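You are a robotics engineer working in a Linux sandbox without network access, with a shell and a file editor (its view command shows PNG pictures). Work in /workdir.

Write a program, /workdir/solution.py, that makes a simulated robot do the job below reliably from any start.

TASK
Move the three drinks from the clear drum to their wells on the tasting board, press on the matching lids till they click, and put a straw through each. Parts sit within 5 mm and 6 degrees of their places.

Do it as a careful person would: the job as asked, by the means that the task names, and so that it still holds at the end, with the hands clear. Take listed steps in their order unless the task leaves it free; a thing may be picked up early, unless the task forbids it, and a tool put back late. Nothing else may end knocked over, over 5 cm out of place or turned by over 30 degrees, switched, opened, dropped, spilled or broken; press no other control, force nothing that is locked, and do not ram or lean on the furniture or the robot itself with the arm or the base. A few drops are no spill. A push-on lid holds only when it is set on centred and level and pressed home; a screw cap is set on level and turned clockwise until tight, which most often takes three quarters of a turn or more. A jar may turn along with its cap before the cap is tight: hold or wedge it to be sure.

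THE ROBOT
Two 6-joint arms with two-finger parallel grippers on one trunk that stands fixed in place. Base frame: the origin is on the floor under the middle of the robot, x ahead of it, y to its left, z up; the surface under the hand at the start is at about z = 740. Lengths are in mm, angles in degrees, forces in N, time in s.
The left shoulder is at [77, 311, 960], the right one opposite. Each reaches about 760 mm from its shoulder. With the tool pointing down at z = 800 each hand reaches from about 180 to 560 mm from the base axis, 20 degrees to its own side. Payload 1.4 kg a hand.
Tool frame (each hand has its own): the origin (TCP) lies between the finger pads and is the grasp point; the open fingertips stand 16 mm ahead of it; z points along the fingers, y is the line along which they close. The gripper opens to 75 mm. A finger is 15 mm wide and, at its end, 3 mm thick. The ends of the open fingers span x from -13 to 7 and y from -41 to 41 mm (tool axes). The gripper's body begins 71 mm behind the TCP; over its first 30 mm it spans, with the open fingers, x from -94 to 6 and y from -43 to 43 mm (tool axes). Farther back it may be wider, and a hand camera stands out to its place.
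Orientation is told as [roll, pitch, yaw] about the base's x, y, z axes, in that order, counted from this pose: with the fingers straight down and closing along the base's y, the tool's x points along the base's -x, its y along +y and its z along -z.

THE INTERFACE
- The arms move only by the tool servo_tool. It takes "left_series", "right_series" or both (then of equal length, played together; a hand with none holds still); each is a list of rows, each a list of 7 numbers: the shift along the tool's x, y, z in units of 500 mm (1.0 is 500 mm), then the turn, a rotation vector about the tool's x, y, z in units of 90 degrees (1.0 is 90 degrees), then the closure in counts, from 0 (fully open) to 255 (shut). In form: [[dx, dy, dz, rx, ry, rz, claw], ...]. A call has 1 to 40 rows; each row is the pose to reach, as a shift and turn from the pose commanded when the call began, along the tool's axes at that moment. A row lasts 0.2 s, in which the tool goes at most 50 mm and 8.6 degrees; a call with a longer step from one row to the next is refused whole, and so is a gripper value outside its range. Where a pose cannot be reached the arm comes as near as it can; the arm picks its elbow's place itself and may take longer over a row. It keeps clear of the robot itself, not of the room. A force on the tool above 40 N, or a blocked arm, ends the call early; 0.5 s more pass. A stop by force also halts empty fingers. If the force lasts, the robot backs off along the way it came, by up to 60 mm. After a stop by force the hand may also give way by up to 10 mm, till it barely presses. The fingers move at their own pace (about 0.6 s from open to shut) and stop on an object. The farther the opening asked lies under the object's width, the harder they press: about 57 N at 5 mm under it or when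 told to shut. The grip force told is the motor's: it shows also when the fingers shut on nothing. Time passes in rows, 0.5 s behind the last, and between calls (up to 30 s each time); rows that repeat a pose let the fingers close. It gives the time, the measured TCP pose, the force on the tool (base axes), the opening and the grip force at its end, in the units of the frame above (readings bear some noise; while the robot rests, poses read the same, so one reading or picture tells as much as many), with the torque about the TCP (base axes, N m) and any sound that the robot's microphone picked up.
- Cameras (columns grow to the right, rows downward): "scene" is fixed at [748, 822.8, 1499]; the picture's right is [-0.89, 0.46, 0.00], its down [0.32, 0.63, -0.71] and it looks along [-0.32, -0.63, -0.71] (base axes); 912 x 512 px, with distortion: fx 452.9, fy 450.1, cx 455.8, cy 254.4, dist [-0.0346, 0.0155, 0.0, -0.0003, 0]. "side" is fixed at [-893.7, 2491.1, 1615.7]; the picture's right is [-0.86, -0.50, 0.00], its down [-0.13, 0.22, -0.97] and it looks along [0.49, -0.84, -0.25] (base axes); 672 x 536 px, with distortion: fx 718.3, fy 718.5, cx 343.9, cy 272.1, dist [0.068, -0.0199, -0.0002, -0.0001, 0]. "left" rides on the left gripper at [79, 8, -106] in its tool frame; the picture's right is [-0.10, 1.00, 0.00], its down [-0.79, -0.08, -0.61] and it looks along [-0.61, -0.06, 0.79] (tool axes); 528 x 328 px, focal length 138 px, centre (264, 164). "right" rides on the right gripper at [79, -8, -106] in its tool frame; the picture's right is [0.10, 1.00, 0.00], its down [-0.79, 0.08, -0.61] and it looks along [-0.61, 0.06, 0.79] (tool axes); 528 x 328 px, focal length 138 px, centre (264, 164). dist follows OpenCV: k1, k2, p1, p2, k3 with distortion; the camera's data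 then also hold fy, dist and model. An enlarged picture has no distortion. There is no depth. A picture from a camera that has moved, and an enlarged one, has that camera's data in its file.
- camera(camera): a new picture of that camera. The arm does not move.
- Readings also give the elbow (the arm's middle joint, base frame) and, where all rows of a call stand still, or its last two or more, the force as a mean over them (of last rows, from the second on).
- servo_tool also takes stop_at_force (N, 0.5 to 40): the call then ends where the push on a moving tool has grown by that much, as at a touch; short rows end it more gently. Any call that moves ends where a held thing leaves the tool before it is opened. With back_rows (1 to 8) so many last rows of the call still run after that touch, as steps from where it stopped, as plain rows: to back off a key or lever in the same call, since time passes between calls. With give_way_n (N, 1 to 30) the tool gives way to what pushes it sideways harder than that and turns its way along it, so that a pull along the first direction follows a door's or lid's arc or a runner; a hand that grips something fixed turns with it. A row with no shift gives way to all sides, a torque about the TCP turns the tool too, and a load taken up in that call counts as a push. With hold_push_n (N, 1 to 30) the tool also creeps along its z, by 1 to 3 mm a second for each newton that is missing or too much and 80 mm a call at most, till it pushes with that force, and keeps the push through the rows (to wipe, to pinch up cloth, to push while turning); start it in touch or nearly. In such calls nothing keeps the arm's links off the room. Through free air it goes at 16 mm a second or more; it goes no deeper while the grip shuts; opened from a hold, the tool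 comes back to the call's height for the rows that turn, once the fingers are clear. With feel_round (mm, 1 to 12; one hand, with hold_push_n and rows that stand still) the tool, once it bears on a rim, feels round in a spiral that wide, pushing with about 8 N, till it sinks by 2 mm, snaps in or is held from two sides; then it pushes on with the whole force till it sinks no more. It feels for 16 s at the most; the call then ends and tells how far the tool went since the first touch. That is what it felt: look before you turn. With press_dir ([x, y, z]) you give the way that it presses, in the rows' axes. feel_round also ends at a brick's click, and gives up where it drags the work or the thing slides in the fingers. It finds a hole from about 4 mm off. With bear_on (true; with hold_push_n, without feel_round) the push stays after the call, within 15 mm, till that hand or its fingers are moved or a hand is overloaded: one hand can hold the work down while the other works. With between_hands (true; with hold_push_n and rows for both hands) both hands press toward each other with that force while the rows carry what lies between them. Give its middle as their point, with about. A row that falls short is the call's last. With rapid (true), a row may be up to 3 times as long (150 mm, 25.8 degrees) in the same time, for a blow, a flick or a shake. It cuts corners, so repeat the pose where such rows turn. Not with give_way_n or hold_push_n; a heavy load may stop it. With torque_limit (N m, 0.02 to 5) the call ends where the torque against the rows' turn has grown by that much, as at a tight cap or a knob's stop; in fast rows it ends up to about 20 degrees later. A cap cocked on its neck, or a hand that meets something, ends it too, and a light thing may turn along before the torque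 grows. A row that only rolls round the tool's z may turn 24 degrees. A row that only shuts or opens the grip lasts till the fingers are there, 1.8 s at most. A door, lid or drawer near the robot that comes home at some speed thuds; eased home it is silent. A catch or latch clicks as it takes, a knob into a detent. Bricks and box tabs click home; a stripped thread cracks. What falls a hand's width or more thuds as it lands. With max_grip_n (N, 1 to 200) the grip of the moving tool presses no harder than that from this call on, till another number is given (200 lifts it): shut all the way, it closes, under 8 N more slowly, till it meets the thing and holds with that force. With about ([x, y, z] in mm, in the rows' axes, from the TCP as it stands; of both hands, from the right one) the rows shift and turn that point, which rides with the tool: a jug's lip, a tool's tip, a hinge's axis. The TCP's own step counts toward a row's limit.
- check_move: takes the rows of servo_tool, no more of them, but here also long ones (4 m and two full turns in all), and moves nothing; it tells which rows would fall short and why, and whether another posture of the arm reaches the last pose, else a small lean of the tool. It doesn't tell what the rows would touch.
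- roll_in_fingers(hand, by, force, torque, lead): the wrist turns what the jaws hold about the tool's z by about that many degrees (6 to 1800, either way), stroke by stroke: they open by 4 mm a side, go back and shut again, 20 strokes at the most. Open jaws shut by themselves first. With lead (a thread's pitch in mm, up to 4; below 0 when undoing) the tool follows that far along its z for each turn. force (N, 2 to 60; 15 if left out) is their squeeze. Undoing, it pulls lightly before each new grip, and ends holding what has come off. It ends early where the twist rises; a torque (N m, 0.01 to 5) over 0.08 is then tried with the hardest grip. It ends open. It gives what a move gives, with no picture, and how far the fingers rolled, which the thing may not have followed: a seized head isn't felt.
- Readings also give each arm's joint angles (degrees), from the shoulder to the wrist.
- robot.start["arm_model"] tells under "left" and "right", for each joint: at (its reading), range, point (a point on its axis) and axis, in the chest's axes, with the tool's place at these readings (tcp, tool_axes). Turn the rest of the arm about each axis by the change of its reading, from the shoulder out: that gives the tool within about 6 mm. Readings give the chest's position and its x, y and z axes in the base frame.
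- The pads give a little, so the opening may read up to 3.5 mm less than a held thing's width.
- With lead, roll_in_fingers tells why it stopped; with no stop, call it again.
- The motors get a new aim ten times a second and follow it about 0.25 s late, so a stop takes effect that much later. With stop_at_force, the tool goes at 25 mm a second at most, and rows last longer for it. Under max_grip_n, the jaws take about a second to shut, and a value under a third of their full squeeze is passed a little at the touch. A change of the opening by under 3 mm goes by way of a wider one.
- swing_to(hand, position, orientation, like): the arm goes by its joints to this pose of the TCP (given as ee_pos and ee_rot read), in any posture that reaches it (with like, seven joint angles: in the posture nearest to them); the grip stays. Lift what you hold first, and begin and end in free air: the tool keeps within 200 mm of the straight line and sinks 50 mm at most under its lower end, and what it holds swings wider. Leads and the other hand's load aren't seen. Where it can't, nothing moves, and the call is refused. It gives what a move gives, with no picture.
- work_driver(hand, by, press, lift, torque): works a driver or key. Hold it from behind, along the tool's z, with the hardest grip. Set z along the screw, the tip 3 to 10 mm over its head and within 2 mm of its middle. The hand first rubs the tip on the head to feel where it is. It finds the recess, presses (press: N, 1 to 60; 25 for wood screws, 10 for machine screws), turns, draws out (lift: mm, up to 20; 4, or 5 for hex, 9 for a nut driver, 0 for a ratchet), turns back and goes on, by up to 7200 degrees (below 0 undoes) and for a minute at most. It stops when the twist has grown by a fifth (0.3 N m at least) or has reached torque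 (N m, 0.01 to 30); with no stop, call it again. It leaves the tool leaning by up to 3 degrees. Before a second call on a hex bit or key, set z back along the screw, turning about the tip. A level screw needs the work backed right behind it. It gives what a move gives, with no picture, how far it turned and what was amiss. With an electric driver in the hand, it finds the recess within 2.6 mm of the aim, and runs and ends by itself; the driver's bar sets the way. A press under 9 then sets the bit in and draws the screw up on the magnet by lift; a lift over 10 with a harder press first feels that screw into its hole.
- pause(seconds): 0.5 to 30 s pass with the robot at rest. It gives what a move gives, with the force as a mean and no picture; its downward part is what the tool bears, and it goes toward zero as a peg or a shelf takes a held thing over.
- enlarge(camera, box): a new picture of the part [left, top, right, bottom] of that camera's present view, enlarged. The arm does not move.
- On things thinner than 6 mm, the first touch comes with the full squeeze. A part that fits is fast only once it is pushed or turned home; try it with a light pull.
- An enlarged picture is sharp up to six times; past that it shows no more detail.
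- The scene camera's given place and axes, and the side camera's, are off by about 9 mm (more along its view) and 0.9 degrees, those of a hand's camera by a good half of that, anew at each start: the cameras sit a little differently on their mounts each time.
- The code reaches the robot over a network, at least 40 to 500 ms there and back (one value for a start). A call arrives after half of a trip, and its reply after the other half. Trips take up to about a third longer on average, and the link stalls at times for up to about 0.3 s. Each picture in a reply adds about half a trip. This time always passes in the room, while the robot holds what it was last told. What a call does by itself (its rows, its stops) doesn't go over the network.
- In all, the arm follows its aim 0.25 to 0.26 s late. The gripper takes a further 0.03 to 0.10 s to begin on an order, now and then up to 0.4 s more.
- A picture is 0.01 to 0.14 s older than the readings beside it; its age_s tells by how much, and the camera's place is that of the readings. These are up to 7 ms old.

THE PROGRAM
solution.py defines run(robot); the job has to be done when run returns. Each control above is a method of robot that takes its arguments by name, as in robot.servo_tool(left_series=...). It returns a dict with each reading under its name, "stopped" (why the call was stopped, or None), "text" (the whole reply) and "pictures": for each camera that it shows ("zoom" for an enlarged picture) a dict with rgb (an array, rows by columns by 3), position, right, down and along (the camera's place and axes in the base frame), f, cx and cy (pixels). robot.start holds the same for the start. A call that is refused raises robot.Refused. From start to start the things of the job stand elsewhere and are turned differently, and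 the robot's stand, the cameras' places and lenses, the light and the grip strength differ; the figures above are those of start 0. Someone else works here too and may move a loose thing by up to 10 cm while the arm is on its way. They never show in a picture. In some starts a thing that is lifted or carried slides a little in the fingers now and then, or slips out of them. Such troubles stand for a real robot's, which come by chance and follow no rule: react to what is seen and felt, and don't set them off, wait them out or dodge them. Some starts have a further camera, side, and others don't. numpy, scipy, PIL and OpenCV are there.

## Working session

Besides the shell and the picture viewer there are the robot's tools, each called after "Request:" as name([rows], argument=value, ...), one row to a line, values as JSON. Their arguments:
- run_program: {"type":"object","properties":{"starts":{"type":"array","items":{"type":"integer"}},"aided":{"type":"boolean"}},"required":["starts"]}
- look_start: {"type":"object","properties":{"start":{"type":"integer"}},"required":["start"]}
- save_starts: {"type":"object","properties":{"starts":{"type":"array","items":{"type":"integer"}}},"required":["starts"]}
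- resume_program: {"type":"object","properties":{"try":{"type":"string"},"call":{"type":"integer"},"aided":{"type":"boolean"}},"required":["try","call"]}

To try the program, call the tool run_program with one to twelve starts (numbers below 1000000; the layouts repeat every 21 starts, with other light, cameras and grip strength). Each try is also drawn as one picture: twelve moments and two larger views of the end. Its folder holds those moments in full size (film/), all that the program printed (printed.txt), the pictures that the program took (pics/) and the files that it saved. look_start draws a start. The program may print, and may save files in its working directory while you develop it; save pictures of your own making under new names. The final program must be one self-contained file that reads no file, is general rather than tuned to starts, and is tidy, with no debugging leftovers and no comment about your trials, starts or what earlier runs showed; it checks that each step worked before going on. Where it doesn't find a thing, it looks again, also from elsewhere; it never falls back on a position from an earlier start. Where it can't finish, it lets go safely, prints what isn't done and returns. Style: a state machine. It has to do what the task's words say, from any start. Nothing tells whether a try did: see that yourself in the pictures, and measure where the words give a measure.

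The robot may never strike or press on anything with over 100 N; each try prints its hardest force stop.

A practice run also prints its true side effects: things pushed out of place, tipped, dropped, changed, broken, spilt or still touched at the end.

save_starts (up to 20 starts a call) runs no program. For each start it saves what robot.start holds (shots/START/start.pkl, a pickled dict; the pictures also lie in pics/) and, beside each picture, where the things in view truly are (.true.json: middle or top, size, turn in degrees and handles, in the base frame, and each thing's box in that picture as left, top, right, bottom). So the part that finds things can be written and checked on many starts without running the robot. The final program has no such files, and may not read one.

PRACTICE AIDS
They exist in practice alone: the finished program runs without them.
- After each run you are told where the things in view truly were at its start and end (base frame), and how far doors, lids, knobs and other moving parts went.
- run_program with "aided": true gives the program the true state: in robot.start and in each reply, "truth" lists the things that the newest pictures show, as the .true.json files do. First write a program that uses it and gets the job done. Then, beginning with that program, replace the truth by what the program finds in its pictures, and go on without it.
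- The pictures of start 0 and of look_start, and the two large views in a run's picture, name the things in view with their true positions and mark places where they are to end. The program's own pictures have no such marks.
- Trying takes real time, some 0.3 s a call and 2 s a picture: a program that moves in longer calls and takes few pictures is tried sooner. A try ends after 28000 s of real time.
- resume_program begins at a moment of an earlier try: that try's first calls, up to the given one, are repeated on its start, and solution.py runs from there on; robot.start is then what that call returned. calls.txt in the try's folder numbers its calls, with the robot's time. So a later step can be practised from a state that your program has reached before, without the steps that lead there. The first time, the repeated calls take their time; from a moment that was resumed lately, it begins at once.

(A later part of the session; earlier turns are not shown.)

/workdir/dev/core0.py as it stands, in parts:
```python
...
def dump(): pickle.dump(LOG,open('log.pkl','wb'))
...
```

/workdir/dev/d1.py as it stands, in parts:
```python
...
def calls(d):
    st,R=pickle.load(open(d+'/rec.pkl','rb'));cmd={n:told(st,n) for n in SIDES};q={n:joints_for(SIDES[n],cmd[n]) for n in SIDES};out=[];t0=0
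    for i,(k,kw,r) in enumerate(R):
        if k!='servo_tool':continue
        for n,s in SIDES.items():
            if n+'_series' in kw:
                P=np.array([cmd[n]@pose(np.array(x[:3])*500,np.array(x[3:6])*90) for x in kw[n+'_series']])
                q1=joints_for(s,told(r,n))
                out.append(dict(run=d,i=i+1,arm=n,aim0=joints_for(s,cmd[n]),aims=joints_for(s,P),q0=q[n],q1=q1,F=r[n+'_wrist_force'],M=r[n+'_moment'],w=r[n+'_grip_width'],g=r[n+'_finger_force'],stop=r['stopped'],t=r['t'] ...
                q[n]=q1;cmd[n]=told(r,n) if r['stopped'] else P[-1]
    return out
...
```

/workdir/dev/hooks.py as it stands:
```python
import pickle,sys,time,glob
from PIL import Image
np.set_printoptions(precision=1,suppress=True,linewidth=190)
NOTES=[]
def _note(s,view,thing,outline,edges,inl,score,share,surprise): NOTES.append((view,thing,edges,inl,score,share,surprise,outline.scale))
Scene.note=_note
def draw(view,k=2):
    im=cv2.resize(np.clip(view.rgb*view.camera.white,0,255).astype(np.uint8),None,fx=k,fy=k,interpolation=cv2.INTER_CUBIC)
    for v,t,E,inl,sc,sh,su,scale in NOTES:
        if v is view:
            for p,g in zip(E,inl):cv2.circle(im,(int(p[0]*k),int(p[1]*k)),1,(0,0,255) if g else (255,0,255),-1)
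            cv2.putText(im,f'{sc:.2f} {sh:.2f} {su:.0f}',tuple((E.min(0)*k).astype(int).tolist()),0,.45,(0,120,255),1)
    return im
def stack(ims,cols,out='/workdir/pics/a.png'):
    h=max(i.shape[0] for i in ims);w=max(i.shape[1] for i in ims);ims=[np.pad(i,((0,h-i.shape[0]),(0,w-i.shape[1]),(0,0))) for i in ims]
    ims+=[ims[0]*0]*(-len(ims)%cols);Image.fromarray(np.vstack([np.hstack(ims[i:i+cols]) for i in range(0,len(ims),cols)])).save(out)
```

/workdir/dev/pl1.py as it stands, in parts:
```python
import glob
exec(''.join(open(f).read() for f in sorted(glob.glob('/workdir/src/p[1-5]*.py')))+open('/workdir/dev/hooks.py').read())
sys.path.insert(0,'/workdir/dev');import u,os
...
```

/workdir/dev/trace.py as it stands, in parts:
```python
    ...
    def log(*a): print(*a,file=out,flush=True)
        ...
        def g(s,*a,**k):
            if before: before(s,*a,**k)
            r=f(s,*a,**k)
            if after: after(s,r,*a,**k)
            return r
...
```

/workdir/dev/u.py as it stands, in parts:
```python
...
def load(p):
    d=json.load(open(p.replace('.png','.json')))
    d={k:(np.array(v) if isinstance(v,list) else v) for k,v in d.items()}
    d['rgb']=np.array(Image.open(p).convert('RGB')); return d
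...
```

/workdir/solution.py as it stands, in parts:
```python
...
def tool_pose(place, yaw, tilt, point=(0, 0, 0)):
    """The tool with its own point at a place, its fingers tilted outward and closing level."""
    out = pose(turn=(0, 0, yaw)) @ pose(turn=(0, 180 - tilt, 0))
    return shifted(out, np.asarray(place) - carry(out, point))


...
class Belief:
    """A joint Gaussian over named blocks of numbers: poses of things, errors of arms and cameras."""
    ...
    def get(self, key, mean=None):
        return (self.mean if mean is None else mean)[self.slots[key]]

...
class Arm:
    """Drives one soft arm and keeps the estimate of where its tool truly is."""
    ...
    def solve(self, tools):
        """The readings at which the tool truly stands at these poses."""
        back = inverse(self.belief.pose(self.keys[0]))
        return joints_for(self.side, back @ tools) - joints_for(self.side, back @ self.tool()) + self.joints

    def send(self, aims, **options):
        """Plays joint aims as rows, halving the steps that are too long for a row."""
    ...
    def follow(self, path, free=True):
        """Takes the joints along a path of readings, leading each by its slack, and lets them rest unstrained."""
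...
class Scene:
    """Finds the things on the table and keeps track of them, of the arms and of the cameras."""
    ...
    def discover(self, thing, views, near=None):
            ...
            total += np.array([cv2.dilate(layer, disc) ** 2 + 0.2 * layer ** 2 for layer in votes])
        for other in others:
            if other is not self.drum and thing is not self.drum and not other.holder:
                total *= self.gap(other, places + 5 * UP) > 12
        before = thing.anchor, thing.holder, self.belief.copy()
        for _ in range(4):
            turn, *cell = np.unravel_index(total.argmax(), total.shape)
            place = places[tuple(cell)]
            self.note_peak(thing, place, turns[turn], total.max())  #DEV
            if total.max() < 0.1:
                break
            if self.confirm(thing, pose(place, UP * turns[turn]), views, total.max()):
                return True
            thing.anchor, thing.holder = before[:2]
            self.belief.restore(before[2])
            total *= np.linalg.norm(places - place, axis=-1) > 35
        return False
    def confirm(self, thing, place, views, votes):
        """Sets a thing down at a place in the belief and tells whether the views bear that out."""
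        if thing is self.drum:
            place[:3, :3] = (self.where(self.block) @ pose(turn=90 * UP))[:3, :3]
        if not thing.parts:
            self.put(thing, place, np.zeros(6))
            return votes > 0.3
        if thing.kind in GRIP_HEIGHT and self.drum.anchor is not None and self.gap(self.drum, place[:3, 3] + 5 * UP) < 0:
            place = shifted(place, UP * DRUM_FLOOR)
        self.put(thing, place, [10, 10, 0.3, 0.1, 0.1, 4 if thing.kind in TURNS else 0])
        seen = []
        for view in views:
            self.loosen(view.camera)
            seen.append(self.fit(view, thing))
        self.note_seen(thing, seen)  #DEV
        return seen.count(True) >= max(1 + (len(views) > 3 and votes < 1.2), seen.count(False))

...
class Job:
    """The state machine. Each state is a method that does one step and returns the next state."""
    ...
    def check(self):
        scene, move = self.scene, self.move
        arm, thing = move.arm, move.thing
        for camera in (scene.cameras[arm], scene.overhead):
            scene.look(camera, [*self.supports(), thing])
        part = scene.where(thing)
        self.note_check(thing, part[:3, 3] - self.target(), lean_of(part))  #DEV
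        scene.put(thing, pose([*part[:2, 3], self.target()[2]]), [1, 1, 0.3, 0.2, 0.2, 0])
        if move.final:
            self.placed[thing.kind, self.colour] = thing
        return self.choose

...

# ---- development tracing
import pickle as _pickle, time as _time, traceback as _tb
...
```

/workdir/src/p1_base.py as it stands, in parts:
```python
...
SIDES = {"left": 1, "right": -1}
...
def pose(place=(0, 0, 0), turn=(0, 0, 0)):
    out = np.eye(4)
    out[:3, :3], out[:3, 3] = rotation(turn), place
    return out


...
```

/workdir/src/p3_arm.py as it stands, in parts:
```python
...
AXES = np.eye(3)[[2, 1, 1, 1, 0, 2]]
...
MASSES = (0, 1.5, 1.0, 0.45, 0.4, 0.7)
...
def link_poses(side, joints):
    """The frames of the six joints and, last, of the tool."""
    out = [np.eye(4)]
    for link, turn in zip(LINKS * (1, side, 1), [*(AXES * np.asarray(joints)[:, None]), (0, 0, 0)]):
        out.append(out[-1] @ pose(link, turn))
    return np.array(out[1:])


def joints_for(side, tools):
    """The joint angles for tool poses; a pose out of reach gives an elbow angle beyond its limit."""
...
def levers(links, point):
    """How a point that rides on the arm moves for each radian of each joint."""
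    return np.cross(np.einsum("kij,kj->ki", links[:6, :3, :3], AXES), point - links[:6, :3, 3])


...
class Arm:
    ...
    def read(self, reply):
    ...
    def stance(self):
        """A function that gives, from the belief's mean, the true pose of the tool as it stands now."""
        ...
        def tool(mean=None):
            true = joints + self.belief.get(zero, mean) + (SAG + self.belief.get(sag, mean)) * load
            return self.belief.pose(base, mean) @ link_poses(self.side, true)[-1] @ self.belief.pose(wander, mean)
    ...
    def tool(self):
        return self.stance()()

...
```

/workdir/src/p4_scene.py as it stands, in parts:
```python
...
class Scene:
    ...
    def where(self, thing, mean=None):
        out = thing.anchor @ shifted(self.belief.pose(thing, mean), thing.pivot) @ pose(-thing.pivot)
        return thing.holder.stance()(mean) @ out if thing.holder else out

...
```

```bash
cd /workdir && cat > dev/d2.py <<'E'
import pickle,numpy as np
np.set_printoptions(precision=2,suppress=True,linewidth=220,floatmode='fixed',sign=' ')
D=pickle.load(open('/tmp/D14.pkl','rb'))
import pickle
st,R=pickle.load(open('/workdir/runs/014_start4/rec.pkl','rb'))
print([k for k in R[3][2]]);print(R[0][2]['text'][:900])
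for c in D:
    if c['run'].endswith('014_start4') and (99<c['i']<118 or 149<c['i']<161):
        r=R[c['i']-1][2];ja=np.array(r[[k for k in r if k.startswith('left_joint')][0]])
        print(c['i'],c['q1'],ja[[0,1,3,4,5,6]]-c['q1'],r['left_elbow'],c['M'])
E
python3 dev/d2.py
```

```text
['stopped', 'text', 't', 'left_ee_pos', 'left_ee_rot', 'left_wrist_force', 'left_moment', 'left_grip_width', 'left_finger_force', 'left_joint angles', 'left_elbow', 'right_ee_pos', 'right_ee_rot', 'right_wrist_force', 'right_moment', 'right_grip_width', 'right_finger_force', 'right_joint angles', 'right_elbow', "right joints allow a turn about the tool's z of", 'chest position', 'chest axes', 'truth', 'pictures']
t: 3.1
left_ee_pos: [242.0, 290.4, 1056.5]
left_ee_rot: [-0.2, -23.6, 0.1]
left_wrist_force: [-0.1, -0.2, -1.4]
left_moment: [0.0, -0.03, 0.02]
left_grip_width: 74.9
left_finger_force: 0.1
left_joint angles: [3.3, -28.1, 0.0, 108.2, 76.4, 91.2, 3.1]
left_elbow: [-44.0, 306.0, 1192.8]
right_ee_pos: [353.1, -239.9, 990.3]
right_ee_rot: [0.8, -0.5, 0.2]
right_wrist_force: [-0.2, -0.8, -0.2]
right_moment: [0.01, -0.01, 0.02]
right_grip_width: 74.9
right_finger_force: 0.1
right_joint angles: [9.8, 14.9, 0.0, 85.2, 79.3, 89.3, 9.5]
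right_elbow: [147.0, -285.1, 1215.0]
left joints allow a turn about the tool's z of: [140.0, -130.0]
chest position: [-0.0, 0.1, 960.0]
chest axes: [[1.0, 0.0, 0.0], [0.0, 1.0, 0.0], [0.0, 0.0, 1.0]]
100 [-6.05 58.52 47.63 46.54  0.95 -0.67] [12.15 -0.02 -0.03  0.06 88.15  1.37] [304.0, 273.9, 1098.2] [0.02, 0.02, -0.05]
102 [-6.05 58.67 47.06 46.17  0.92  0.05] [12.05 -0.07  0.24 -0.17 88.18 -0.05] [304.0, 273.9, 1098.2] [0.03, 0.04, 0.01]
104 [-6.01 58.34 46.92 47.13  0.89 -0.01] [12.01  0.06 -0.12  0.07 88.21  0.01] [304.0, 273.9, 1098.2] [0.01, 0.06, -0.02]
107 [-6.17 59.95 50.76 41.28  0.35 -0.85] [12.37 -0.05  0.04 -0.08 89.25  1.75] [307.0, 272.9, 1091.9] [-0.01, 0.0, -0.01]
109 [-6.08 60.69 50.50 42.30  0.44 -1.33] [12.18  0.01 -0.00 -0.10 89.16  2.73] [309.2, 273.0, 1089.0] [0.02, 0.01, 0.0]
111 [-6.12 60.40 49.84 42.34  0.36 -1.61] [12.22 -0.00  0.06 -0.04 89.24  3.21] [307.9, 273.0, 1090.0] [0.03, 0.04, -0.01]
113 [-6.10 60.18 49.49 42.41  0.40 -1.32] [12.20 -0.08  0.01 -0.01 89.20  2.62] [308.1, 274.1, 1091.1] [0.02, -0.07, 0.02]
115 [-5.98 60.80 48.94 43.63  0.50 -1.59] [11.98  0.00 -0.04  0.07 89.10  3.19] [309.0, 274.1, 1089.0] [0.01, 0.06, 0.01]
116 [-5.97 60.82 48.83 43.72  0.51 -1.58] [11.97 -0.02  0.07 -0.02 89.09  3.18] [309.0, 274.1, 1089.0] [0.02, 0.03, 0.03]
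117 [-6.03 60.20 38.35 53.63  0.44 -1.62] [12.03  0.00 -0.05  0.07 89.16  3.22] [308.1, 274.1, 1091.0] [-0.01, -0.04, 0.01]
150 [-53.77  75.61  37.03  22.62  -9.37 -12.68] [107.57   0.09  -0.13   0.08 108.77  25.38] [222.8, 78.0, 1025.0] [0.13, 0.05, 0.01]
152 [-53.83  75.65  37.32  21.78  -9.43 -12.61] [107.63  -0.05   0.18  -0.18 108.83  25.21] [222.9, 77.1, 1025.9] [0.0, 0.0, -0.04]
154 [-53.84  75.75  37.14  21.83  -9.74 -12.88] [107.64  -0.15   0.26  -0.23 109.44  25.78] [222.9, 77.1, 1025.9] [0.02, 0.03, -0.04]
156 [-53.89  76.35  36.65  21.48  -9.52 -12.38] [107.79   0.05   0.05  -0.08 109.02  24.78] [223.1, 76.9, 1022.3] [-0.01, -0.02, 0.05]
158 [-53.89  76.06  36.41  21.57  -9.55 -12.70] [107.79   0.04  -0.11   0.13 109.05  25.40] [222.8, 77.0, 1023.1] [-0.06, -0.06, -0.01]
159 [-53.86  76.45  35.49  21.88  -9.47 -12.62] [107.76  -0.05   0.21  -0.18 108.97  25.22] [222.9, 76.9, 1022.0] [0.19, 0.11, -0.01]
160 [-53.93  75.28  32.40  26.98  -9.45 -12.59] [107.93  -0.08   0.20  -0.08 108.95  25.19] [221.9, 77.0, 1027.9] [0.05, 0.0, 0.0]
```

```bash
cd /workdir && sed -i "s/ja=r.get(n+'_joint angles')/ja=np.array(r[n+'_joint angles'])/" dev/d1.py && OMP_NUM_THREADS=1 python3 dev/d1.py /tmp/D14.pkl 014 013 && cat > dev/d3.py <<'E'
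exec(open('/workdir/dev/d1.py').read().split("if __name__")[0])
np.set_printoptions(precision=2,suppress=True,linewidth=220,floatmode='fixed',sign=' ')
D=pickle.load(open('/tmp/D14.pkl','rb'))
for n in SIDES:
    X=np.array([c['ja'][[0,1,3,4,5,6]] for c in D if c['arm']==n]);Y=np.array([c['q1'] for c in D if c['arm']==n])
    for j in range(6):
        p=np.polyfit(X[:,j],Y[:,j],1);print(n,j,np.round(p,3),np.round(np.std(np.polyval(p,X[:,j])-Y[:,j]),3),end=' | ')
    print()
def tau(c):
    L=link_poses(SIDES[c['arm']],c['q1']);ax=np.einsum("kij,kj->ki",L[:6,:3,:3],AXES)
    return levers(L,L[-1][:3,3])@c['F']/1000+ax@c['M']
for run in sorted({c['run'] for c in D}):
    C=[c for c in D if c['run']==run and c['arm']=='left' and c['g']<3]
    if len(C)<20:continue
    T=np.array([tau(c) for c in C]);Ld=np.array([c['aims'][-1]-c['q1'] for c in C])
    print(run[-10:],len(C),'corr',np.array([np.corrcoef(T[:,j],Ld[:,j])[0,1] for j in range(6)]),'slope',np.array([np.polyfit(Ld[:,j],T[:,j],1)[0] for j in range(6)]),'sdT',T.std(0))
E
OMP_NUM_THREADS=1 python3 dev/d3.py
```

```text
1334
left 0 [-1.00  0.00] 0.036 | left 1 [ 1.00  0.00] 0.048 | left 2 [ 1.00 -0.00] 0.077 | left 3 [ 1.00 -0.00] 0.069 | left 4 [-1.00 89.99] 0.05 | left 5 [-1.00 -0.00] 0.045 | 
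right 0 [ 1.00 -0.00] 0.039 | right 1 [ 1.00 -0.00] 0.055 | right 2 [ 1.00  0.00] 0.089 | right 3 [ 1.00 -0.00] 0.076 | right 4 [  1.00 -90.04] 0.048 | right 5 [ 1.00 -0.00] 0.049 | 
13_start12 70 corr [ 0.16 -0.10 -0.47  0.18 -0.05 -0.07] slope [ 0.25 -0.25 -1.34  0.37 -0.03 -0.02] sdT [ 0.22  0.56  0.88  0.56  0.09  0.04]
014_start1 76 corr [-0.14 -0.03 -0.47  0.32 -0.01 -0.02] slope [-0.40 -0.06 -1.37  0.61 -0.01 -0.01] sdT [ 0.29  0.48  0.77  0.53  0.11  0.04]
014_start2 22 corr [ 0.27 -0.18 -0.07 -0.22 -0.03 -0.14] slope [ 0.51 -0.32 -0.15 -0.30 -0.03 -0.03] sdT [ 0.24  0.31  0.44  0.30  0.11  0.05]
014_start4 42 corr [-0.16  0.11 -0.27  0.46  0.36 -0.15] slope [-0.64  0.25 -0.65  1.10  0.24 -0.07] sdT [ 0.29  0.75  1.03  0.82  0.10  0.05]
014_start5 26 corr [ 0.07 -0.31 -0.38  0.25 -0.07 -0.03] slope [ 0.16 -0.34 -1.00  0.47 -0.05 -0.01] sdT [ 0.19  0.22  0.46  0.31  0.09  0.04]
014_start6 46 corr [ 0.05 -0.23 -0.36  0.12  0.13 -0.34] slope [ 0.12 -0.35 -0.71  0.21  0.09 -0.10] sdT [ 0.28  0.52  0.81  0.59  0.11  0.04]
014_start7 44 corr [-0.22 -0.03 -0.27  0.09  0.12 -0.05] slope [-0.32 -0.06 -1.10  0.24  0.08 -0.01] sdT [ 0.19  0.52  0.80  0.57  0.09  0.04]
014_start8 42 corr [-0.08  0.11 -0.69  0.27  0.26 -0.09] slope [-0.32  0.24 -2.07  0.51  0.24 -0.04] sdT [ 0.22  0.50  0.79  0.51  0.10  0.04]
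014_start9 50 corr [ 0.12 -0.17  0.10 -0.29  0.26 -0.15] slope [ 0.31 -0.37  0.45 -0.90  0.24 -0.06] sdT [ 0.26  0.69  0.99  0.72  0.10  0.05]
```

```bash
cd /workdir && cat > dev/d4.py <<'E'
exec(open('/workdir/dev/d1.py').read().split("if __name__")[0])
from scipy.optimize import least_squares
np.set_printoptions(precision=2,suppress=True,linewidth=220,floatmode='fixed',sign=' ')
D=pickle.load(open('/tmp/D14.pkl','rb'))
def load(s,q):
    L=link_poses(s,q);m=(L[:-1,:3,3]+L[1:,:3,3])/2
    return -0.00981*sum(mass*levers(L,m[k])[:,2]*(np.arange(6)<=k) for k,mass in enumerate(MASSES))
def fuse(c):
    s=SIDES[c['arm']];a=c['ja'][[0,1,3,4,5,6]];a=np.array([-s*a[0],a[1],a[2],a[3],s*(90-a[4]),-s*a[5]])
    return np.clip((a+c['q1'])/2,a-.04,a+.04)
if __name__=='__main__':
  for run in sorted({c['run'] for c in D}):
   for n,s in SIDES.items():
    C=[c for c in D if c['run']==run and c['arm']==n and not c['grip'] and len(c['aims'])>3 and np.allclose(c['aims'][-2],c['aims'][-4],atol=1e-3)]
    if len(C)<30:continue
    Q=np.array([fuse(c) for c in C]);P=np.array([link_poses(s,c['aims'][-2])[-1] for c in C]);Ld=np.array([load(s,q) for q in Q])
    way=np.array([np.sign(np.round(c['aims'][-2]-c['aims'][-1],2)) for c in C])
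    mv=np.array([c['q1']-c['q0'] if len(c['aims'])<12 else c['aims'][-4]-c['aims'][-5]  for c in C]);mv2=np.array([c['q1']-c['q0'] if len(c['aims'])<12 else c['aims'][-5]-c['aims'][-6]  for c in C])
    ok=(mv*way>0.5)&(mv2*way>0.3)
    ctr=P[0][:3,3]
    def res(x,useE):
        E=pose(ctr)@pose(x[:3],x[3:6])@pose(-ctr) if useE else np.eye(4);p=x[6:].reshape(4,6)
        r=(joints_for(s,E@P)-Q-(p[0]+p[1]*Ld+way*(p[2]+p[3]*abs(Ld))))*ok
        return np.r_[r.ravel(),x[:3]*.01,x[3:6]*.05,p[0]*2,p[1]*.1,p[3]*.3]
    for useE in(0,1):
        x=least_squares(res,np.zeros(30),args=(useE,),loss='soft_l1',f_scale=.1).x;r=res(x,useE)[:Q.size].reshape(-1,6)
        print(run[-8:],n[0],'mad',np.array([1.48*np.median(abs(r[ok[:,j],j])) for j in range(6)]),*(['E',x[:6],'b1',x[13:16],'f0',x[18:24],'f1',x[25:28]] if useE else []))
E
OMP_NUM_THREADS=1 python3 dev/d4.py
```

```text
_start12 l mad [ 0.13  0.21  0.38  0.28  0.15  0.20]
_start12 l mad [ 0.21  0.23  0.35  0.28  0.15  0.13] E [-1.17  0.23 -0.10 -0.17 -0.03 -0.05] b1 [-0.04  0.01 -0.30] f0 [ 0.54  0.47  0.48  1.39  1.07  1.01] f1 [ 0.15  0.13 -0.08]
4_start1 l mad [ 0.17  0.21  0.27  0.33  0.17  0.10]
4_start1 l mad [ 0.10  0.21  0.28  0.33  0.23  0.09] E [-0.36  0.21  0.18 -0.13 -0.00  0.01] b1 [-0.04 -0.02 -0.10] f0 [ 0.70  0.63  0.03  1.44  1.23  0.94] f1 [ 0.13  0.22  0.23]
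4_start2 l mad [ 0.14  0.23  0.25  0.34  0.06  0.13]
4_start2 l mad [ 0.05  0.19  0.28  0.35  0.09  0.13] E [-0.49  0.17  0.16 -0.04 -0.16 -0.02] b1 [-0.05 -0.04 -0.40] f0 [ 0.53  0.68  1.47  1.37  1.08  0.78] f1 [ 0.09 -0.07  0.00]
4_start4 l mad [ 0.05  0.26  0.34  0.36  0.14  0.11]
4_start4 l mad [ 0.06  0.23  0.31  0.30  0.15  0.10] E [-0.16  0.05  1.41 -0.05 -0.24 -0.14] b1 [-0.06 -0.10 -0.06] f0 [ 0.55  0.63  3.32  1.68  1.14  0.85] f1 [ 0.12 -0.43 -0.46]
4_start5 l mad [ 0.06  0.22  0.19  0.31  0.07  0.15]
4_start5 l mad [ 0.11  0.20  0.15  0.31  0.08  0.16] E [ 0.13  0.28  0.03 -0.01 -0.18  0.06] b1 [-0.06 -0.05 -0.33] f0 [ 0.46  0.75 -0.25  1.35  1.33  0.93] f1 [ 0.13  0.26 -0.21]
4_start6 l mad [ 0.14  0.23  0.51  0.50  0.14  0.16]
4_start6 l mad [ 0.06  0.24  0.40  0.42  0.15  0.15] E [ 0.53  0.08  0.44 -0.18 -0.13  0.04] b1 [-0.03 -0.12  0.00] f0 [ 0.66  0.76  1.32  1.05  1.36  0.99] f1 [ 0.12 -0.04  0.19]
4_start6 r mad [ 0.30  0.18  0.43  0.24  0.14  0.32]
4_start6 r mad [ 0.10  0.19  0.50  0.23  0.12  0.28] E [ 0.22  0.13  0.53 -0.19  0.06  0.07] b1 [-0.04 -0.02  0.23] f0 [ 0.56  0.49  0.17  1.17  1.44  1.08] f1 [ 0.15  0.20  0.20]
4_start7 l mad [ 0.31  0.22  0.21  0.20  0.11  0.14]
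4_start7 l mad [ 0.30  0.18  0.23  0.19  0.09  0.13] E [ 0.23  0.24  0.93  0.03  0.02  0.08] b1 [-0.05 -0.06  0.33] f0 [ 0.58  0.61  1.04  1.16  0.96  0.87] f1 [ 0.12 -0.01  0.30]
4_start7 r mad [ 0.25  0.28  0.28  0.28  0.08  0.07]
4_start7 r mad [ 0.20  0.20  0.30  0.29  0.09  0.13] E [-0.17  0.35  1.03 -0.09 -0.02  0.08] b1 [-0.04 -0.06  0.36] f0 [ 0.60  0.16  0.17  1.25  0.95  0.91] f1 [ 0.15  0.17 -0.13]
4_start8 l mad [ 0.13  0.25  0.23  0.33  0.09  0.17]
4_start8 l mad [ 0.10  0.23  0.23  0.32  0.10  0.16] E [ 0.23 -0.18  0.86 -0.02  0.05 -0.04] b1 [-0.04 -0.07  0.19] f0 [ 0.39  0.56 -0.22  1.55  1.03  0.75] f1 [ 0.14  0.29  0.12]
4_start9 l mad [ 0.11  0.25  0.32  0.15  0.11  0.16]
4_start9 l mad [ 0.11  0.30  0.26  0.15  0.10  0.17] E [ 0.52 -0.16  0.49 -0.03 -0.05 -0.06] b1 [-0.04 -0.10  0.20] f0 [ 0.62  0.35  1.03  1.54  1.36  1.06] f1 [ 0.14  0.01  0.12]
4_start9 r mad [ 0.28  0.22  0.36  0.27  0.17  0.09]
4_start9 r mad [ 0.20  0.18  0.20  0.33  0.09  0.07] E [-0.67  1.22 -0.69 -0.13  0.26 -0.24] b1 [-0.01 -0.00 -0.02] f0 [ 0.49  0.12  0.88  1.06  0.98  1.03] f1 [ 0.16  0.02  0.32]
```

```bash
cd /workdir && cat dev/x1.py; echo ----; cat dev/x2.py; echo; for r in 006_start20 007_start14 008_start11 009_start2 010_start2 011_start2; do echo "#### $r"; sed -n '/^def run/,$p' runs/$r/solution.py | tail -n +5 | cut -c1-170 | head -14; done
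```

```text
import pickle
def run(robot):
    B=Belief();L=[];rng=np.random.default_rng(1)
    arms=[Arm(robot,n,B) for n in SIDES]
    def go(a,T,tag,pace=4,fine=False):
        q=a.solve(T);n=int(np.ceil(abs(q-a.joints).max()/pace));q0=a.joints;aim0=a.aim
        of=a.follow;W=[]
        def f(p): W.append(p[-1]);of(p)
        a.follow=f
        if fine:a.nudge(T,(0,0,0))
        else:a.follow([q0+(q-q0)*k/n for k in range(1,n+1)])
        del a.follow
        L.append(dict(arm=a.name,tag=tag,q0=q0,aim0=aim0,want=W[0],q=a.joints,aim=a.aim,slack=a.slack,e=a.tool()[:3,3]-T[:3,3],o=turn_of(a.tool()@inverse(T)),r={k:v for k,v in a.reply.items() if k!='pictures'}))
    park=lambda a:go(a,tool_pose((260,420*a.side,1050),0,20),'park')
    for a in arms: park(a)
    for a in arms:
        for r,az,t in((350,-20,5),(450,-35,20),(520,-30,35),(400,-40,30)):
            az*=a.side;p=np.array([60+r*np.cos(np.radians(az)),300*a.side+r*np.sin(np.radians(az)),990.])
            T=tool_pose(p,az+rng.uniform(-25,25),t);go(a,T,'far')
            for dz in(45,0,0,8,4,4):
                T=shifted(T,[0,0,-dz]);go(a,T,f'd{dz}',pace=2,fine=dz<20)
            for k in range(3):
                T=shifted(T,[*rng.uniform(-3,3,2),0])
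                for i in range(3):go(a,T,f's{i}',fine=True)
            go(a,shifted(T,[0,0,60]),'up')
        park(a)
    pickle.dump(L,open('log.pkl','wb'))
----

import pickle
def run(robot):
    LOG=[]
    class Rec:
        start=robot.start
        def __getattr__(s,k):
            def f(**kw):
                r=getattr(robot,k)(**kw);LOG.append((k,kw,r));return r
            return f
    Scene.note=lambda *a:None
    S=Scene(Rec())
    def go(a,T):
        q=a.solve(T);n=int(np.ceil(abs(q-a.joints).max()/5));q0=a.joints
        a.follow([q0+(q-q0)*k/n for k in range(1,n+1)])
    park=lambda a:go(a,tool_pose((260,420*a.side,1050),0,20))
    for a in S.arms: park(a);S.view(S.cameras[a]);S.calibrate(a)
    S.view(S.overhead,grid((150,850),(-550,650),(740,900)))
    for a in S.arms:
        go(a,tool_pose((340,120*a.side,1050),-10*a.side,30));S.view(S.cameras[a]);S.calibrate(a);park(a)
    pickle.dump((robot.start,LOG),open('log.pkl','wb'))

#### 006_start20
    L.go([280,330,1000],attitude(0))
    box=lambda c,s:[np.array(c)+np.array(s)*[a,b,d] for a in(-1,1) for b in(-1,1) for d in(-1,1)]
    for cam in('side','scene'):
        L.zoom_on(box([297,285,783],[30,30,43]),cam,5,'cup')
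        L.zoom_on(box([370,-13,750],[33,33,10]),cam,5,'lid')
        L.zoom_on(box([440,450,800],[120,120,70]),cam,5,'drum')
        L.zoom_on(box([480,-130,810],[30,70,70]),cam,5,'straws')
    for yaw in(30,-60):
        L.go([330,250,950],attitude(yaw),hold=2)
        L.zoom_on(box(L.p+[0,0,130],[100,100,150]),'side',5,'hand')
        L.zoom_on(box(L.p+[0,0,50],[60,60,60]),'side',5,'hand')
    L.claw=255
    L.go([330,250,950],attitude(-60),hold=5)
    L.zoom_on(box(L.p+[0,0,50],[60,60,60]),'side',5,'hand')
#### 007_start14
    L.go([400,-340,950],attitude(0))
    L.go([400,-340,830],attitude(0),hold=2)
    q0=K.ik(L.cp,L.cR,L.q[JI])
    for j in range(6):
        for d in [1,2,3,2.5,2,1.5,1,.5,0,-.5,-1,-1.5,-2,-3,-2,-1,0]:
            q=q0.copy();q[j]+=d;p,R,_=K.fk(q);L.go(p,R,hold=2);LOG[-1]['tag']=('sweep',j,d)
    for z in list(range(780,690,-8))+list(range(700,800,16)):
        L.go([400,-340,z],attitude(0),hold=2);LOG[-1]['tag']=('press',z,0)
        if L.r['stopped']:break
    dump()
#### 008_start11
    for n,sg in(('left',1),('right',-1)):
        A[n].zoom([190,130,340,223],tag='fingers')
        A[n].go([A[n].p[0],A[n].p[1],1040],attitude(0,10))
    for n,sg in(('left',1),('right',-1)):
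        A[n].go([260,420*sg,1050],attitude(0,20))
    A['left'].zoom([150,60,760,512],'scene','scene')
    for n,sg in(('left',1),('right',-1)):
        L=A[n];K=Kin(robot.start,n)
        k=0
        while k<30:
            p=np.array([rng.uniform(330,540),rng.uniform(-100,330) if sg>0 else rng.uniform(-250,200),rng.uniform(935,990)])
            az=np.degrees(np.arctan2(p[1]-300*sg,p[0]-60))
            R=attitude(az+rng.uniform(-70,70),rng.uniform(-5,45))
            q=K.ik(p,R,L.q[JI])
#### 009_start2
        p,R,_=K.fk(q);L.go(p,R,hold=1);LOG[-1]['tag']=tag;return K.ik(L.p,L.R,q)
    for k,(x,yaw,tilt) in enumerate([(400,0,0),(420,0,8),(480,40,25),(640,0,50)]):
        L.go([x,420,950],attitude(yaw+15,tilt))
        q0=K.ik(L.cp,L.cR,L.q[JI]);s=np.array([1,-1,1,-1,1,1])
        goq(q0+2*s,('a',k));a=q0+4*s-goq(q0+4*s,('a',k));goq(q0,('a',k));q=goq(q0-2*s,('s',k));b=q0-2*s-q
        for f in [.15,.3,.4,.5,.6,.7,.85,.7,.6,.5,.4,.3,.15]: goq(q+b+(a-b)*f,('s',k))
    dump()
#### 010_start2
        q=joints_for(a.side,T);n=int(np.ceil(abs(q-a.joints).max()/pace));q0=a.joints;aim0=a.aim
        a.follow([q0+(q-q0)*k/n for k in range(1,n+1)],rest)
        L.append(dict(arm=a.name,tag=tag,q0=q0,aim0=aim0,want=q,q=a.joints,aim=a.aim,e=a.told[:3,3]-T[:3,3],r={k:v for k,v in a.reply.items() if k!='pictures'}))
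    park=lambda a:go(a,tool_pose((260,420*a.side,1050),0,20),'park')
    for a in arms: park(a)
    for a in arms:
        for r,az,t in((350,-20,5),(450,-35,20),(520,-30,35),(400,-40,30)):
            az*=a.side;p=np.array([60+r*np.cos(np.radians(az)),300*a.side+r*np.sin(np.radians(az)),990.])
            T=tool_pose(p,az+rng.uniform(-25,25),t);go(a,T,'far')
            for dz in(30,15,8,4,3,3,2,2,0,0,0):
                T=shifted(T,[0,0,-dz]);go(a,T,f'd{dz}',pace=2)
            for k in range(3):
                T=shifted(T,[*rng.uniform(-3,3,2),0])
                for i in range(3):go(a,T,f's{i}')
#### 011_start2
        q=a.solve(T);n=int(np.ceil(abs(q-a.joints).max()/pace));q0=a.joints;aim0=a.aim
        of=a.follow;W=[]
        def f(p): W.append(p[-1]);of(p)
        a.follow=f
        if fine:a.nudge(T,(0,0,0))
        else:a.follow([q0+(q-q0)*k/n for k in range(1,n+1)])
        del a.follow
        L.append(dict(arm=a.name,tag=tag,q0=q0,aim0=aim0,want=W[0],q=a.joints,aim=a.aim,slack=a.slack,e=a.tool()[:3,3]-T[:3,3],o=turn_of(a.tool()@inverse(T)),r={k:v for k
    park=lambda a:go(a,tool_pose((260,420*a.side,1050),0,20),'park')
    for a in arms: park(a)
    for a in arms:
        for r,az,t in((350,-20,5),(450,-35,20),(520,-30,35),(400,-40,30)):
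            az*=a.side;p=np.array([60+r*np.cos(np.radians(az)),300*a.side+r*np.sin(np.radians(az)),990.])
            T=tool_pose(p,az+rng.uniform(-25,25),t);go(a,T,'far')
```

```bash
cd /workdir && cat > dev/x3.py <<'E'

import pickle
def run(robot):
    B=Belief();L=[];arms=[Arm(robot,n,B) for n in SIDES];a=arms[0]
    def go(a,T):
        q=a.solve(T);n=int(np.ceil(abs(q-a.joints).max()/4));q0=a.joints
        a.follow([q0+(q-q0)*k/n for k in range(1,n+1)])
    def fused():
        s=a.side;x=np.array(a.reply[a.name+'_joint angles'])[[0,1,3,4,5,6]];x=np.array([-s*x[0],x[1],x[2],x[3],s*(90-x[4]),-s*x[5]])
        return np.clip((x+a.joints)/2,x-.04,x+.04)
    def do(tag,aims):
        q0=fused();a.send(aims);L.append(dict(tag=tag,q0=q0,q=fused(),aims=np.array(aims),F=a.reply['left_wrist_force'],t=a.reply['t']))
    go(arms[1],tool_pose((240,-290,1050),0,22));go(a,tool_pose((240,290,1050),0,22))
    I=np.eye(6)
    go(a,tool_pose((480,130,1000),-22,24));go(a,tool_pose((480,130,930),-22,24))
    for j,f in((1,1.2),(2,.6),(3,.8),(0,.2)):
        for sg in(1,-1):
            c=fused();do(('rest',j,0),[c,c])
            for d in np.arange(f,f+2.2,.1): do(('stair',j,sg),[c+I[j]*sg*d]*2)
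    for j,f in((1,1.6),(2,1.0),(3,1.2)):
        for d in np.arange(f,f+2.1,.4):
            for sg in(1,-1):
                for k in range(3):
                    c=fused();do(('pulse',j,sg*d),[c,c+I[j]*sg*d,c])
    pickle.dump(L,open('log.pkl','wb'))
E
cat src/p[1-3]*.py dev/x3.py > solution.py
```

```text
(no output)
```

Request:
run_program(starts=[4,5], aided=true)

```text
start 4: the program ran to its end; ended at 383 s after 296 calls; force stops 0; side effects: none; picture: runs/015_start4/film.png
truly, at the start (base frame, mm): tasting board middle [456.0, 164.0, 755.0], turned -109.0 degrees; cola taster cup middle [428.0, 497.0, 797.0], turned 122.0 degrees; black steel straw middle [530.0, -85.0, 816.0], turned -90.0 degrees; orange taster cup middle [538.0, 431.0, 797.0], turned 57.0 degrees; black steel straw middle [530.0, -130.0, 816.0], turned -90.0 degrees; lime taster cup middle [623.0, 238.0, 783.0], turned -94.0 degrees; black steel straw middle [530.0, -175.0, 816.0], turned -90.0 degrees; red taster lid middle [474.0, -214.0, 750.0], turned -92.0 degrees; orange taster lid middle [381.0, -231.0, 750.0], turned 38.0 degrees; green taster lid middle [435.0, -116.0, 750.0], turned -88.0 degrees
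truly, at the end (base frame, mm): tasting board middle [456.0, 164.0, 755.0], turned -109.0 degrees; cola taster cup middle [428.0, 497.0, 797.0], turned 122.0 degrees; black steel straw middle [530.0, -85.0, 816.0], turned -90.0 degrees; orange taster cup middle [538.0, 431.0, 797.0], turned 57.0 degrees; black steel straw middle [530.0, -130.0, 816.0], turned -90.0 degrees; lime taster cup middle [623.0, 238.0, 783.0], turned -94.0 degrees; black steel straw middle [530.0, -175.0, 816.0], turned -90.0 degrees; red taster lid middle [474.0, -214.0, 750.0], turned -92.0 degrees; orange taster lid middle [381.0, -231.0, 750.0], turned 38.0 degrees; green taster lid middle [435.0, -116.0, 750.0], turned -88.0 degrees; tasting leaflet middle [813.0, 213.0, 873.0], turned -89.0 degrees

start 5: the program ran to its end; ended at 381 s after 296 calls; force stops 0; side effects: none; picture: runs/015_start5/film.png
truly, at the start (base frame, mm): tasting board middle [445.0, 139.0, 755.0], turned 162.0 degrees; cola taster cup middle [297.0, 461.0, 783.0], turned -82.0 degrees; black steel straw middle [480.0, -85.0, 816.0], turned -90.0 degrees; orange taster cup middle [387.0, 485.0, 797.0], turned 94.0 degrees; black steel straw middle [480.0, -130.0, 816.0], turned -90.0 degrees; lime taster cup middle [485.0, 406.0, 797.0], turned -30.0 degrees; black steel straw middle [480.0, -175.0, 816.0], turned -90.0 degrees; red taster lid middle [465.0, -364.0, 750.0], turned -22.0 degrees; orange taster lid middle [355.0, -19.0, 750.0], turned -112.0 degrees; green taster lid middle [327.0, -222.0, 750.0], turned 124.0 degrees
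truly, at the end (base frame, mm): tasting board middle [445.0, 139.0, 755.0], turned 162.0 degrees; cola taster cup middle [297.0, 461.0, 783.0], turned -82.0 degrees; black steel straw middle [480.0, -85.0, 816.0], turned -90.0 degrees; orange taster cup middle [387.0, 485.0, 797.0], turned 94.0 degrees; black steel straw middle [480.0, -130.0, 816.0], turned -90.0 degrees; lime taster cup middle [485.0, 406.0, 797.0], turned -30.0 degrees; black steel straw middle [480.0, -175.0, 816.0], turned -90.0 degrees; red taster lid middle [465.0, -364.0, 750.0], turned -22.0 degrees; orange taster lid middle [355.0, -19.0, 750.0], turned -112.0 degrees; green taster lid middle [327.0, -222.0, 750.0], turned 124.0 degrees; tasting leaflet middle [759.0, 167.0, 873.0], turned -93.0 degrees
```

```bash
cd /workdir && cat > dev/d5.py <<'E'
import pickle,numpy as np,itertools,sys
for d in sys.argv[1:]:
    L=pickle.load(open(f'/workdir/runs/{d}/log.pkl','rb'));print(d,L[0]['q'].round(1))
    for tag,G in itertools.groupby(L,lambda x:x['tag']):
        G=list(G);k,j,s=tag
        if k=='stair': print(' stair',j+1,s,'from %.1f:'%(G[0]['aims'][0][j]-G[0]['q0'][j]),' '.join('%d'%round(100*(g['q']-g['q0'])[j]*s) for g in G),'| others',(G[-1]['q']-G[0]['q0']).round(2))
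    for j,G in itertools.groupby([x for x in L if x['tag'][0]=='pulse'],lambda x:x['tag'][1]):
        print(' pulse',j+1,' | '.join('%.1f: '%t[2]+' '.join('%d'%round(100*(g['q']-g['q0'])[j]) for g in H) for t,H in itertools.groupby(G,lambda x:x['tag'])))
E
python3 dev/d5.py 015_start4 015_start5
```

```text
015_start4 [-22.2  28.3  80.8  46.1  -0.   -0. ]
 stair 2 1 from 1.1: 0 5 0 -3 5 2 2 0 59 2 0 0 0 0 48 1 0 1 5 0 45 1 | others [-0.01  1.72  0.38 -0.2  -0.    0.  ]
 stair 2 -1 from -1.2: 11 1 1 0 1 5 2 1 1 0 10 6 10 1 -1 31 14 1 0 0 37 2 | others [ 0.07 -1.34  0.03  0.14  0.01  0.07]
 stair 3 1 from 0.5: 3 0 0 2 3 5 0 -4 17 10 9 3 35 0 10 12 0 2 23 8 43 3 | others [-0.    0.06  1.83  0.05  0.04 -0.  ]
 stair 3 -1 from -0.6: 3 8 -1 38 10 0 0 -1 9 15 4 -5 13 2 -5 7 35 31 11 -2 2 7 | others [ 0.13 -0.   -1.82  0.02  0.01  0.08]
 stair 4 1 from 0.8: -1 1 5 0 0 5 -2 11 0 6 80 0 0 18 0 1 0 6 0 0 8 11 | others [ 0.08 -0.07  0.09  1.49  0.09 -0.02]
 stair 4 -1 from -0.8: -4 8 3 3 0 0 0 -1 58 1 1 -1 -2 8 5 58 1 0 0 0 0 0 | others [ 0.08 -0.01 -0.01 -1.38  0.06  0.03]
 stair 1 1 from 0.2: 9 2 1 6 1 10 11 1 20 10 21 1 1 27 1 1 9 14 6 14 8 18 | others [ 1.9  -0.    0.06 -0.01  0.02  0.1 ]
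 stair 1 -1 from -0.2: 18 8 2 0 8 0 1 6 1 21 1 21 1 20 1 1 7 7 16 17 1 20 | others [-1.77 -0.01  0.04 -0.03 -0.03 -0.05]
 pulse 2 1.6: 4 -1 -3 | -1.6: 5 -5 0 | 2.0: 0 4 -4 | -2.0: -1 0 1 | 2.4: 5 5 14 | -2.4: 1 0 -1 | 2.8: 15 4 12 | -2.8: 1 0 -1 | 3.2: 19 39 41 | -3.2: -9 1 -21 | 3.6: 59 47 33 | -3.6: -48 -65 -39
 pulse 3 1.0: 3 0 0 | -1.0: 0 0 0 | 1.4: 0 22 20 | -1.4: 5 -7 8 | 1.8: 55 87 98 | -1.8: -21 -26 -15 | 2.2: 58 14 1 | -2.2: -1 -2 2 | 2.6: 148 121 164 | -2.6: -42 -33 -38 | 3.0: 90 75 81 | -3.0: -52 -40 -84
 pulse 4 1.2: 0 1 -1 | -1.2: 1 1 -1 | 1.6: -1 -2 -1 | -1.6: 2 0 0 | 2.0: 12 5 13 | -2.0: 7 -27 -15 | 2.4: 15 34 20 | -2.4: 1 -4 -23 | 2.8: 16 12 26 | -2.8: -27 -18 -31 | 3.2: 80 46 70 | -3.2: -57 -52 -52
015_start5 [-21.8  28.5  80.5  46.2  -0.1  -0.1]
 stair 2 1 from 1.2: 7 4 0 -1 -3 1 11 0 5 7 5 0 3 102 5 0 5 0 0 30 1 5 | others [-0.11  1.89  0.27 -0.16 -0.   -0.01]
 stair 2 -1 from -1.1: 1 5 0 0 7 1 0 6 0 0 1 9 2 0 6 5 -1 0 48 17 5 0 | others [ 0.07 -1.11 -0.03  0.14 -0.01 -0.02]
 stair 3 1 from 0.5: 4 -7 2 9 3 3 -2 2 10 24 4 10 -4 17 -1 2 55 0 4 10 8 0 | others [-0.02  0.01  1.52  0.02 -0.01 -0.02]
 stair 3 -1 from -0.6: 5 -3 8 3 0 6 3 3 7 9 25 -3 9 7 33 -4 10 3 1 49 2 2 | others [ 0.01  0.01 -1.74  0.03  0.    0.01]
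 stair 4 1 from 0.9: 8 15 0 1 0 -1 8 0 0 71 1 0 9 0 12 0 35 0 44 2 0 0 | others [ 0.01  0.03 -0.03  2.06  0.02  0.1 ]
 stair 4 -1 from -0.8: -3 7 9 1 -2 0 0 0 -1 40 -2 1 5 42 1 -1 7 -1 48 0 3 5 | others [ 0.01  0.   -0.11 -1.6   0.    0.01]
 stair 1 1 from 0.2: 9 1 1 1 21 1 17 10 1 17 13 -1 18 12 -1 11 8 11 9 13 17 1 | others [ 1.9  -0.01  0.07 -0.01 -0.08  0.04]
 stair 1 -1 from -0.2: 11 11 0 7 0 0 9 1 9 12 19 -1 11 10 8 11 12 1 18 11 6 12 | others [-1.77  0.04 -0.1   0.07 -0.03 -0.06]
 pulse 2 1.6: 0 0 0 | -1.6: 0 -4 2 | 2.0: -3 4 -1 | -2.0: 0 -5 1 | 2.4: 5 0 0 | -2.4: -5 0 -1 | 2.8: 13 11 11 | -2.8: -4 4 -4 | 3.2: 64 69 47 | -3.2: -1 0 0 | 3.6: 57 42 65 | -3.6: -3 -7 0
 pulse 3 1.0: 1 -1 1 | -1.0: 0 0 -1 | 1.4: 0 0 7 | -1.4: 0 8 -2 | 1.8: 28 -1 24 | -1.8: 2 -1 -2 | 2.2: 24 55 78 | -2.2: -10 -13 -24 | 2.6: 106 40 78 | -2.6: -10 -28 -76 | 3.0: 89 92 95 | -3.0: -10 -27 -26
 pulse 4 1.2: 5 0 0 | -1.2: -4 0 -1 | 1.6: 10 2 8 | -1.6: -7 -11 -3 | 2.0: 14 2 35 | -2.0: -11 -17 -34 | 2.4: 9 17 39 | -2.4: -48 -10 -36 | 2.8: 76 70 61 | -2.8: -40 -49 -73 | 3.2: 51 79 81 | -3.2: -78 -80 -92
```

```bash
cd /workdir && cat > dev/rp.py <<'E'
"""replay RUN call,call,... : replays a run with its own solution and draws the views of those calls"""
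import sys,pickle,os
d='/workdir/runs/'+sys.argv[1];want=[int(x) for x in sys.argv[2].split(',')]
exec(open(d+'/solution.py').read().split('# ---- development tracing')[0]+open('/workdir/dev/hooks.py').read())
st,REC=pickle.load(open(d+'/rec.pkl','rb'));N=[0];VIEWS={}
class Done(BaseException):pass
class R:
    start=st
    class Refused(Exception):pass
    def __getattr__(s,k):
        def f(**kw):
            if N[0]>=min(max(want),len(REC)):raise Done
            k0,kw0,r=REC[N[0]];N[0]+=1;assert k0==k,(N,k,k0);r=dict(r)
            if r.get('pictures'):r['pictures']={c:dict(p,rgb=cv2.imdecode(p['rgb'],1)) for c,p in r['pictures'].items()}
            return r
        return f
for c in(Scene,Job,Planner,Arm):
    for n in('note_peak','note_seen','note_check','note_any'):setattr(c,n,lambda *a:None)
_v=Scene.view
def view(s,*a,**k):
    v=_v(s,*a,**k);VIEWS[N[0]]=v;return v
Scene.view=view
job=Job(R())
try:job.run()
except Done:pass
k=float(sys.argv[3]) if len(sys.argv)>3 else 640
ims=[]
for n in want:
    im=draw(VIEWS[n],k/VIEWS[n].size[0]);cv2.putText(im,str(n),(5,20),0,.7,(255,255,0),2);ims.append(im)
stack(ims,min(len(ims),int(1400//k)))
E
time OMP_NUM_THREADS=1 python3 dev/rp.py 014_start4 32,35,69,72,112,118
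```

```text
real	0m25.498s
user	0m24.523s
sys	0m0.861s
```

View /workdir/pics/a.png

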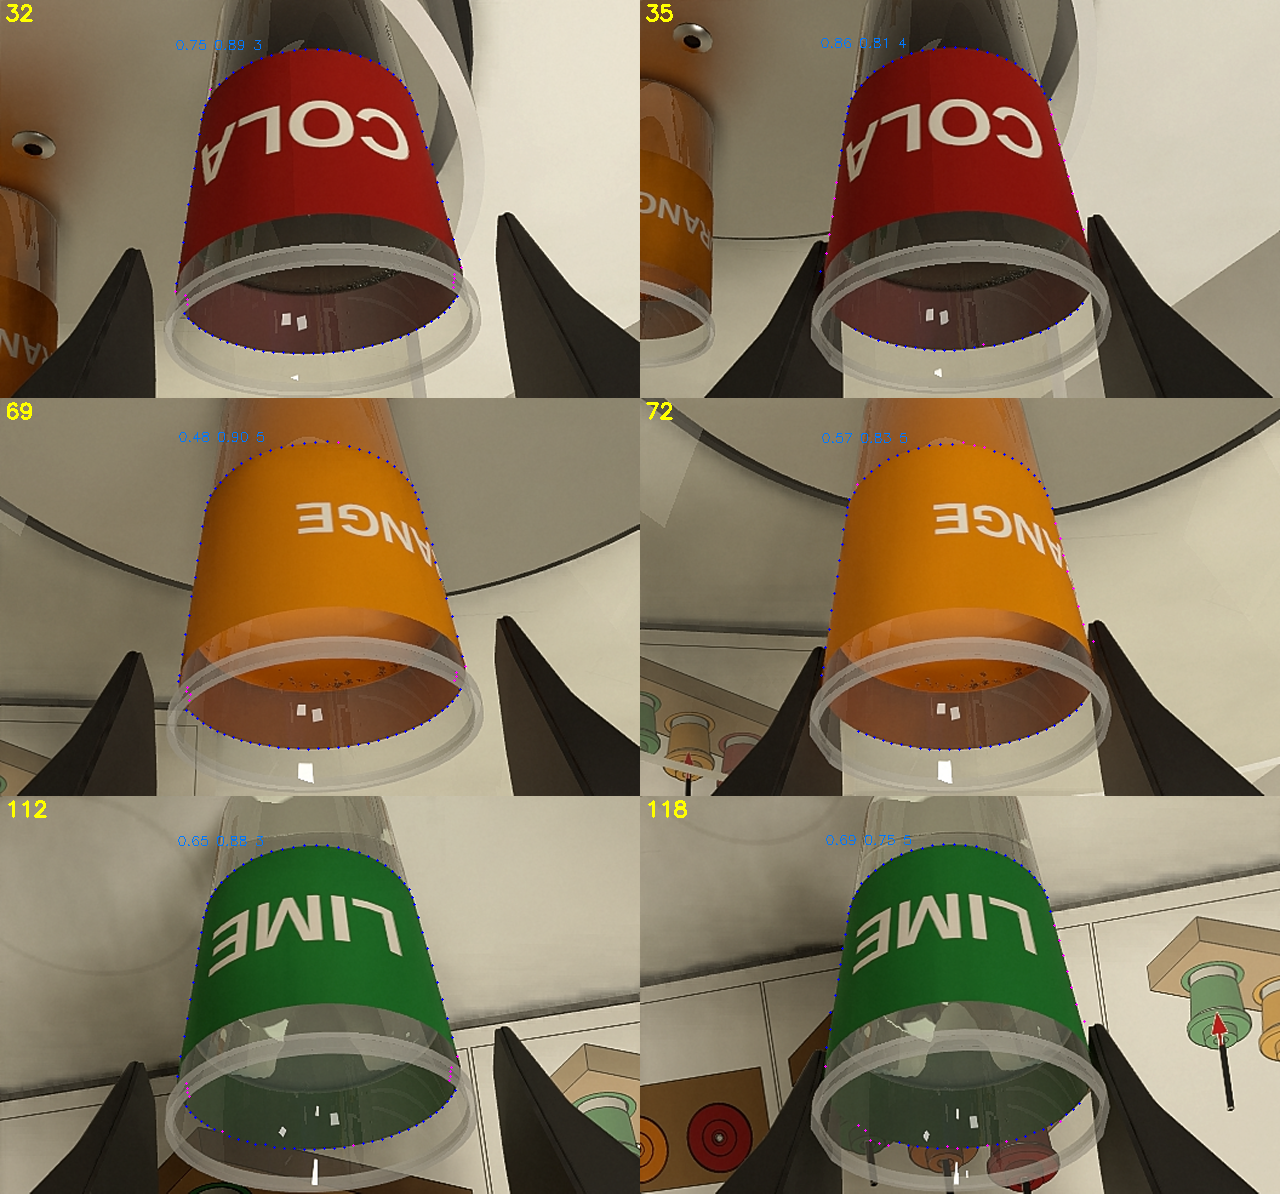

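```bash
cd /workdir && cat > dev/col.py <<'E'
"""collects close views of cups and lids with their fitted poses"""
import sys,pickle
run_=sys.argv[1];sys.argv=[0,run_,sys.argv[2]]
src=open('/workdir/dev/rp.py').read()
exec(src.split('job=Job(R())')[0])
OUT=[];_t=Scene.track
def track(s,v,things):
    r=_t(s,v,things)
    for t in things:
        if r[t] and t.kind in('cup','lid') and len(things)<4:
            OUT.append(dict(run=run_,n=N[0],kind=t.kind,colour=t.colour,name=t.name,held=bool(t.holder),cam=v.camera.name,white=v.camera.white,C=v.stance(),W=s.where(t),balls=[(tool(),b) for tool,b in v.balls]))
    return r
Scene.track=track
job=Job(R())
try:job.run()
except Done:pass
for o in OUT:
    r=REC[o['n']-1][2];o['pic']=r['pictures']['zoom'];o['truth']=[x for x in r['truth'] if x['name'].replace('taster ','')==o['name']]
pickle.dump(OUT,open(f'/tmp/col_{run_}.pkl','wb'));print(run_,len(OUT))
E
export OMP_NUM_THREADS=1; time (printf '%s\n' 1 4 5 6 7 9 | xargs -P2 -I{} python3 dev/col.py 014_start{} 300)
```

```text
set_down: the right arm stopped: stopped in row 12 (right hand): the arm was blocked; the commanded pose is now the measured one
014_start4 89
014_start1 132
set_down: the right arm stopped: stopped in row 9 (right hand): the arm was blocked; the commanded pose is now the measured one
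014_start5 80
014_start6 137
014_start7 142
014_start9 145
real	1m51.589s
user	3m16.018s
sys	0m7.214s
```

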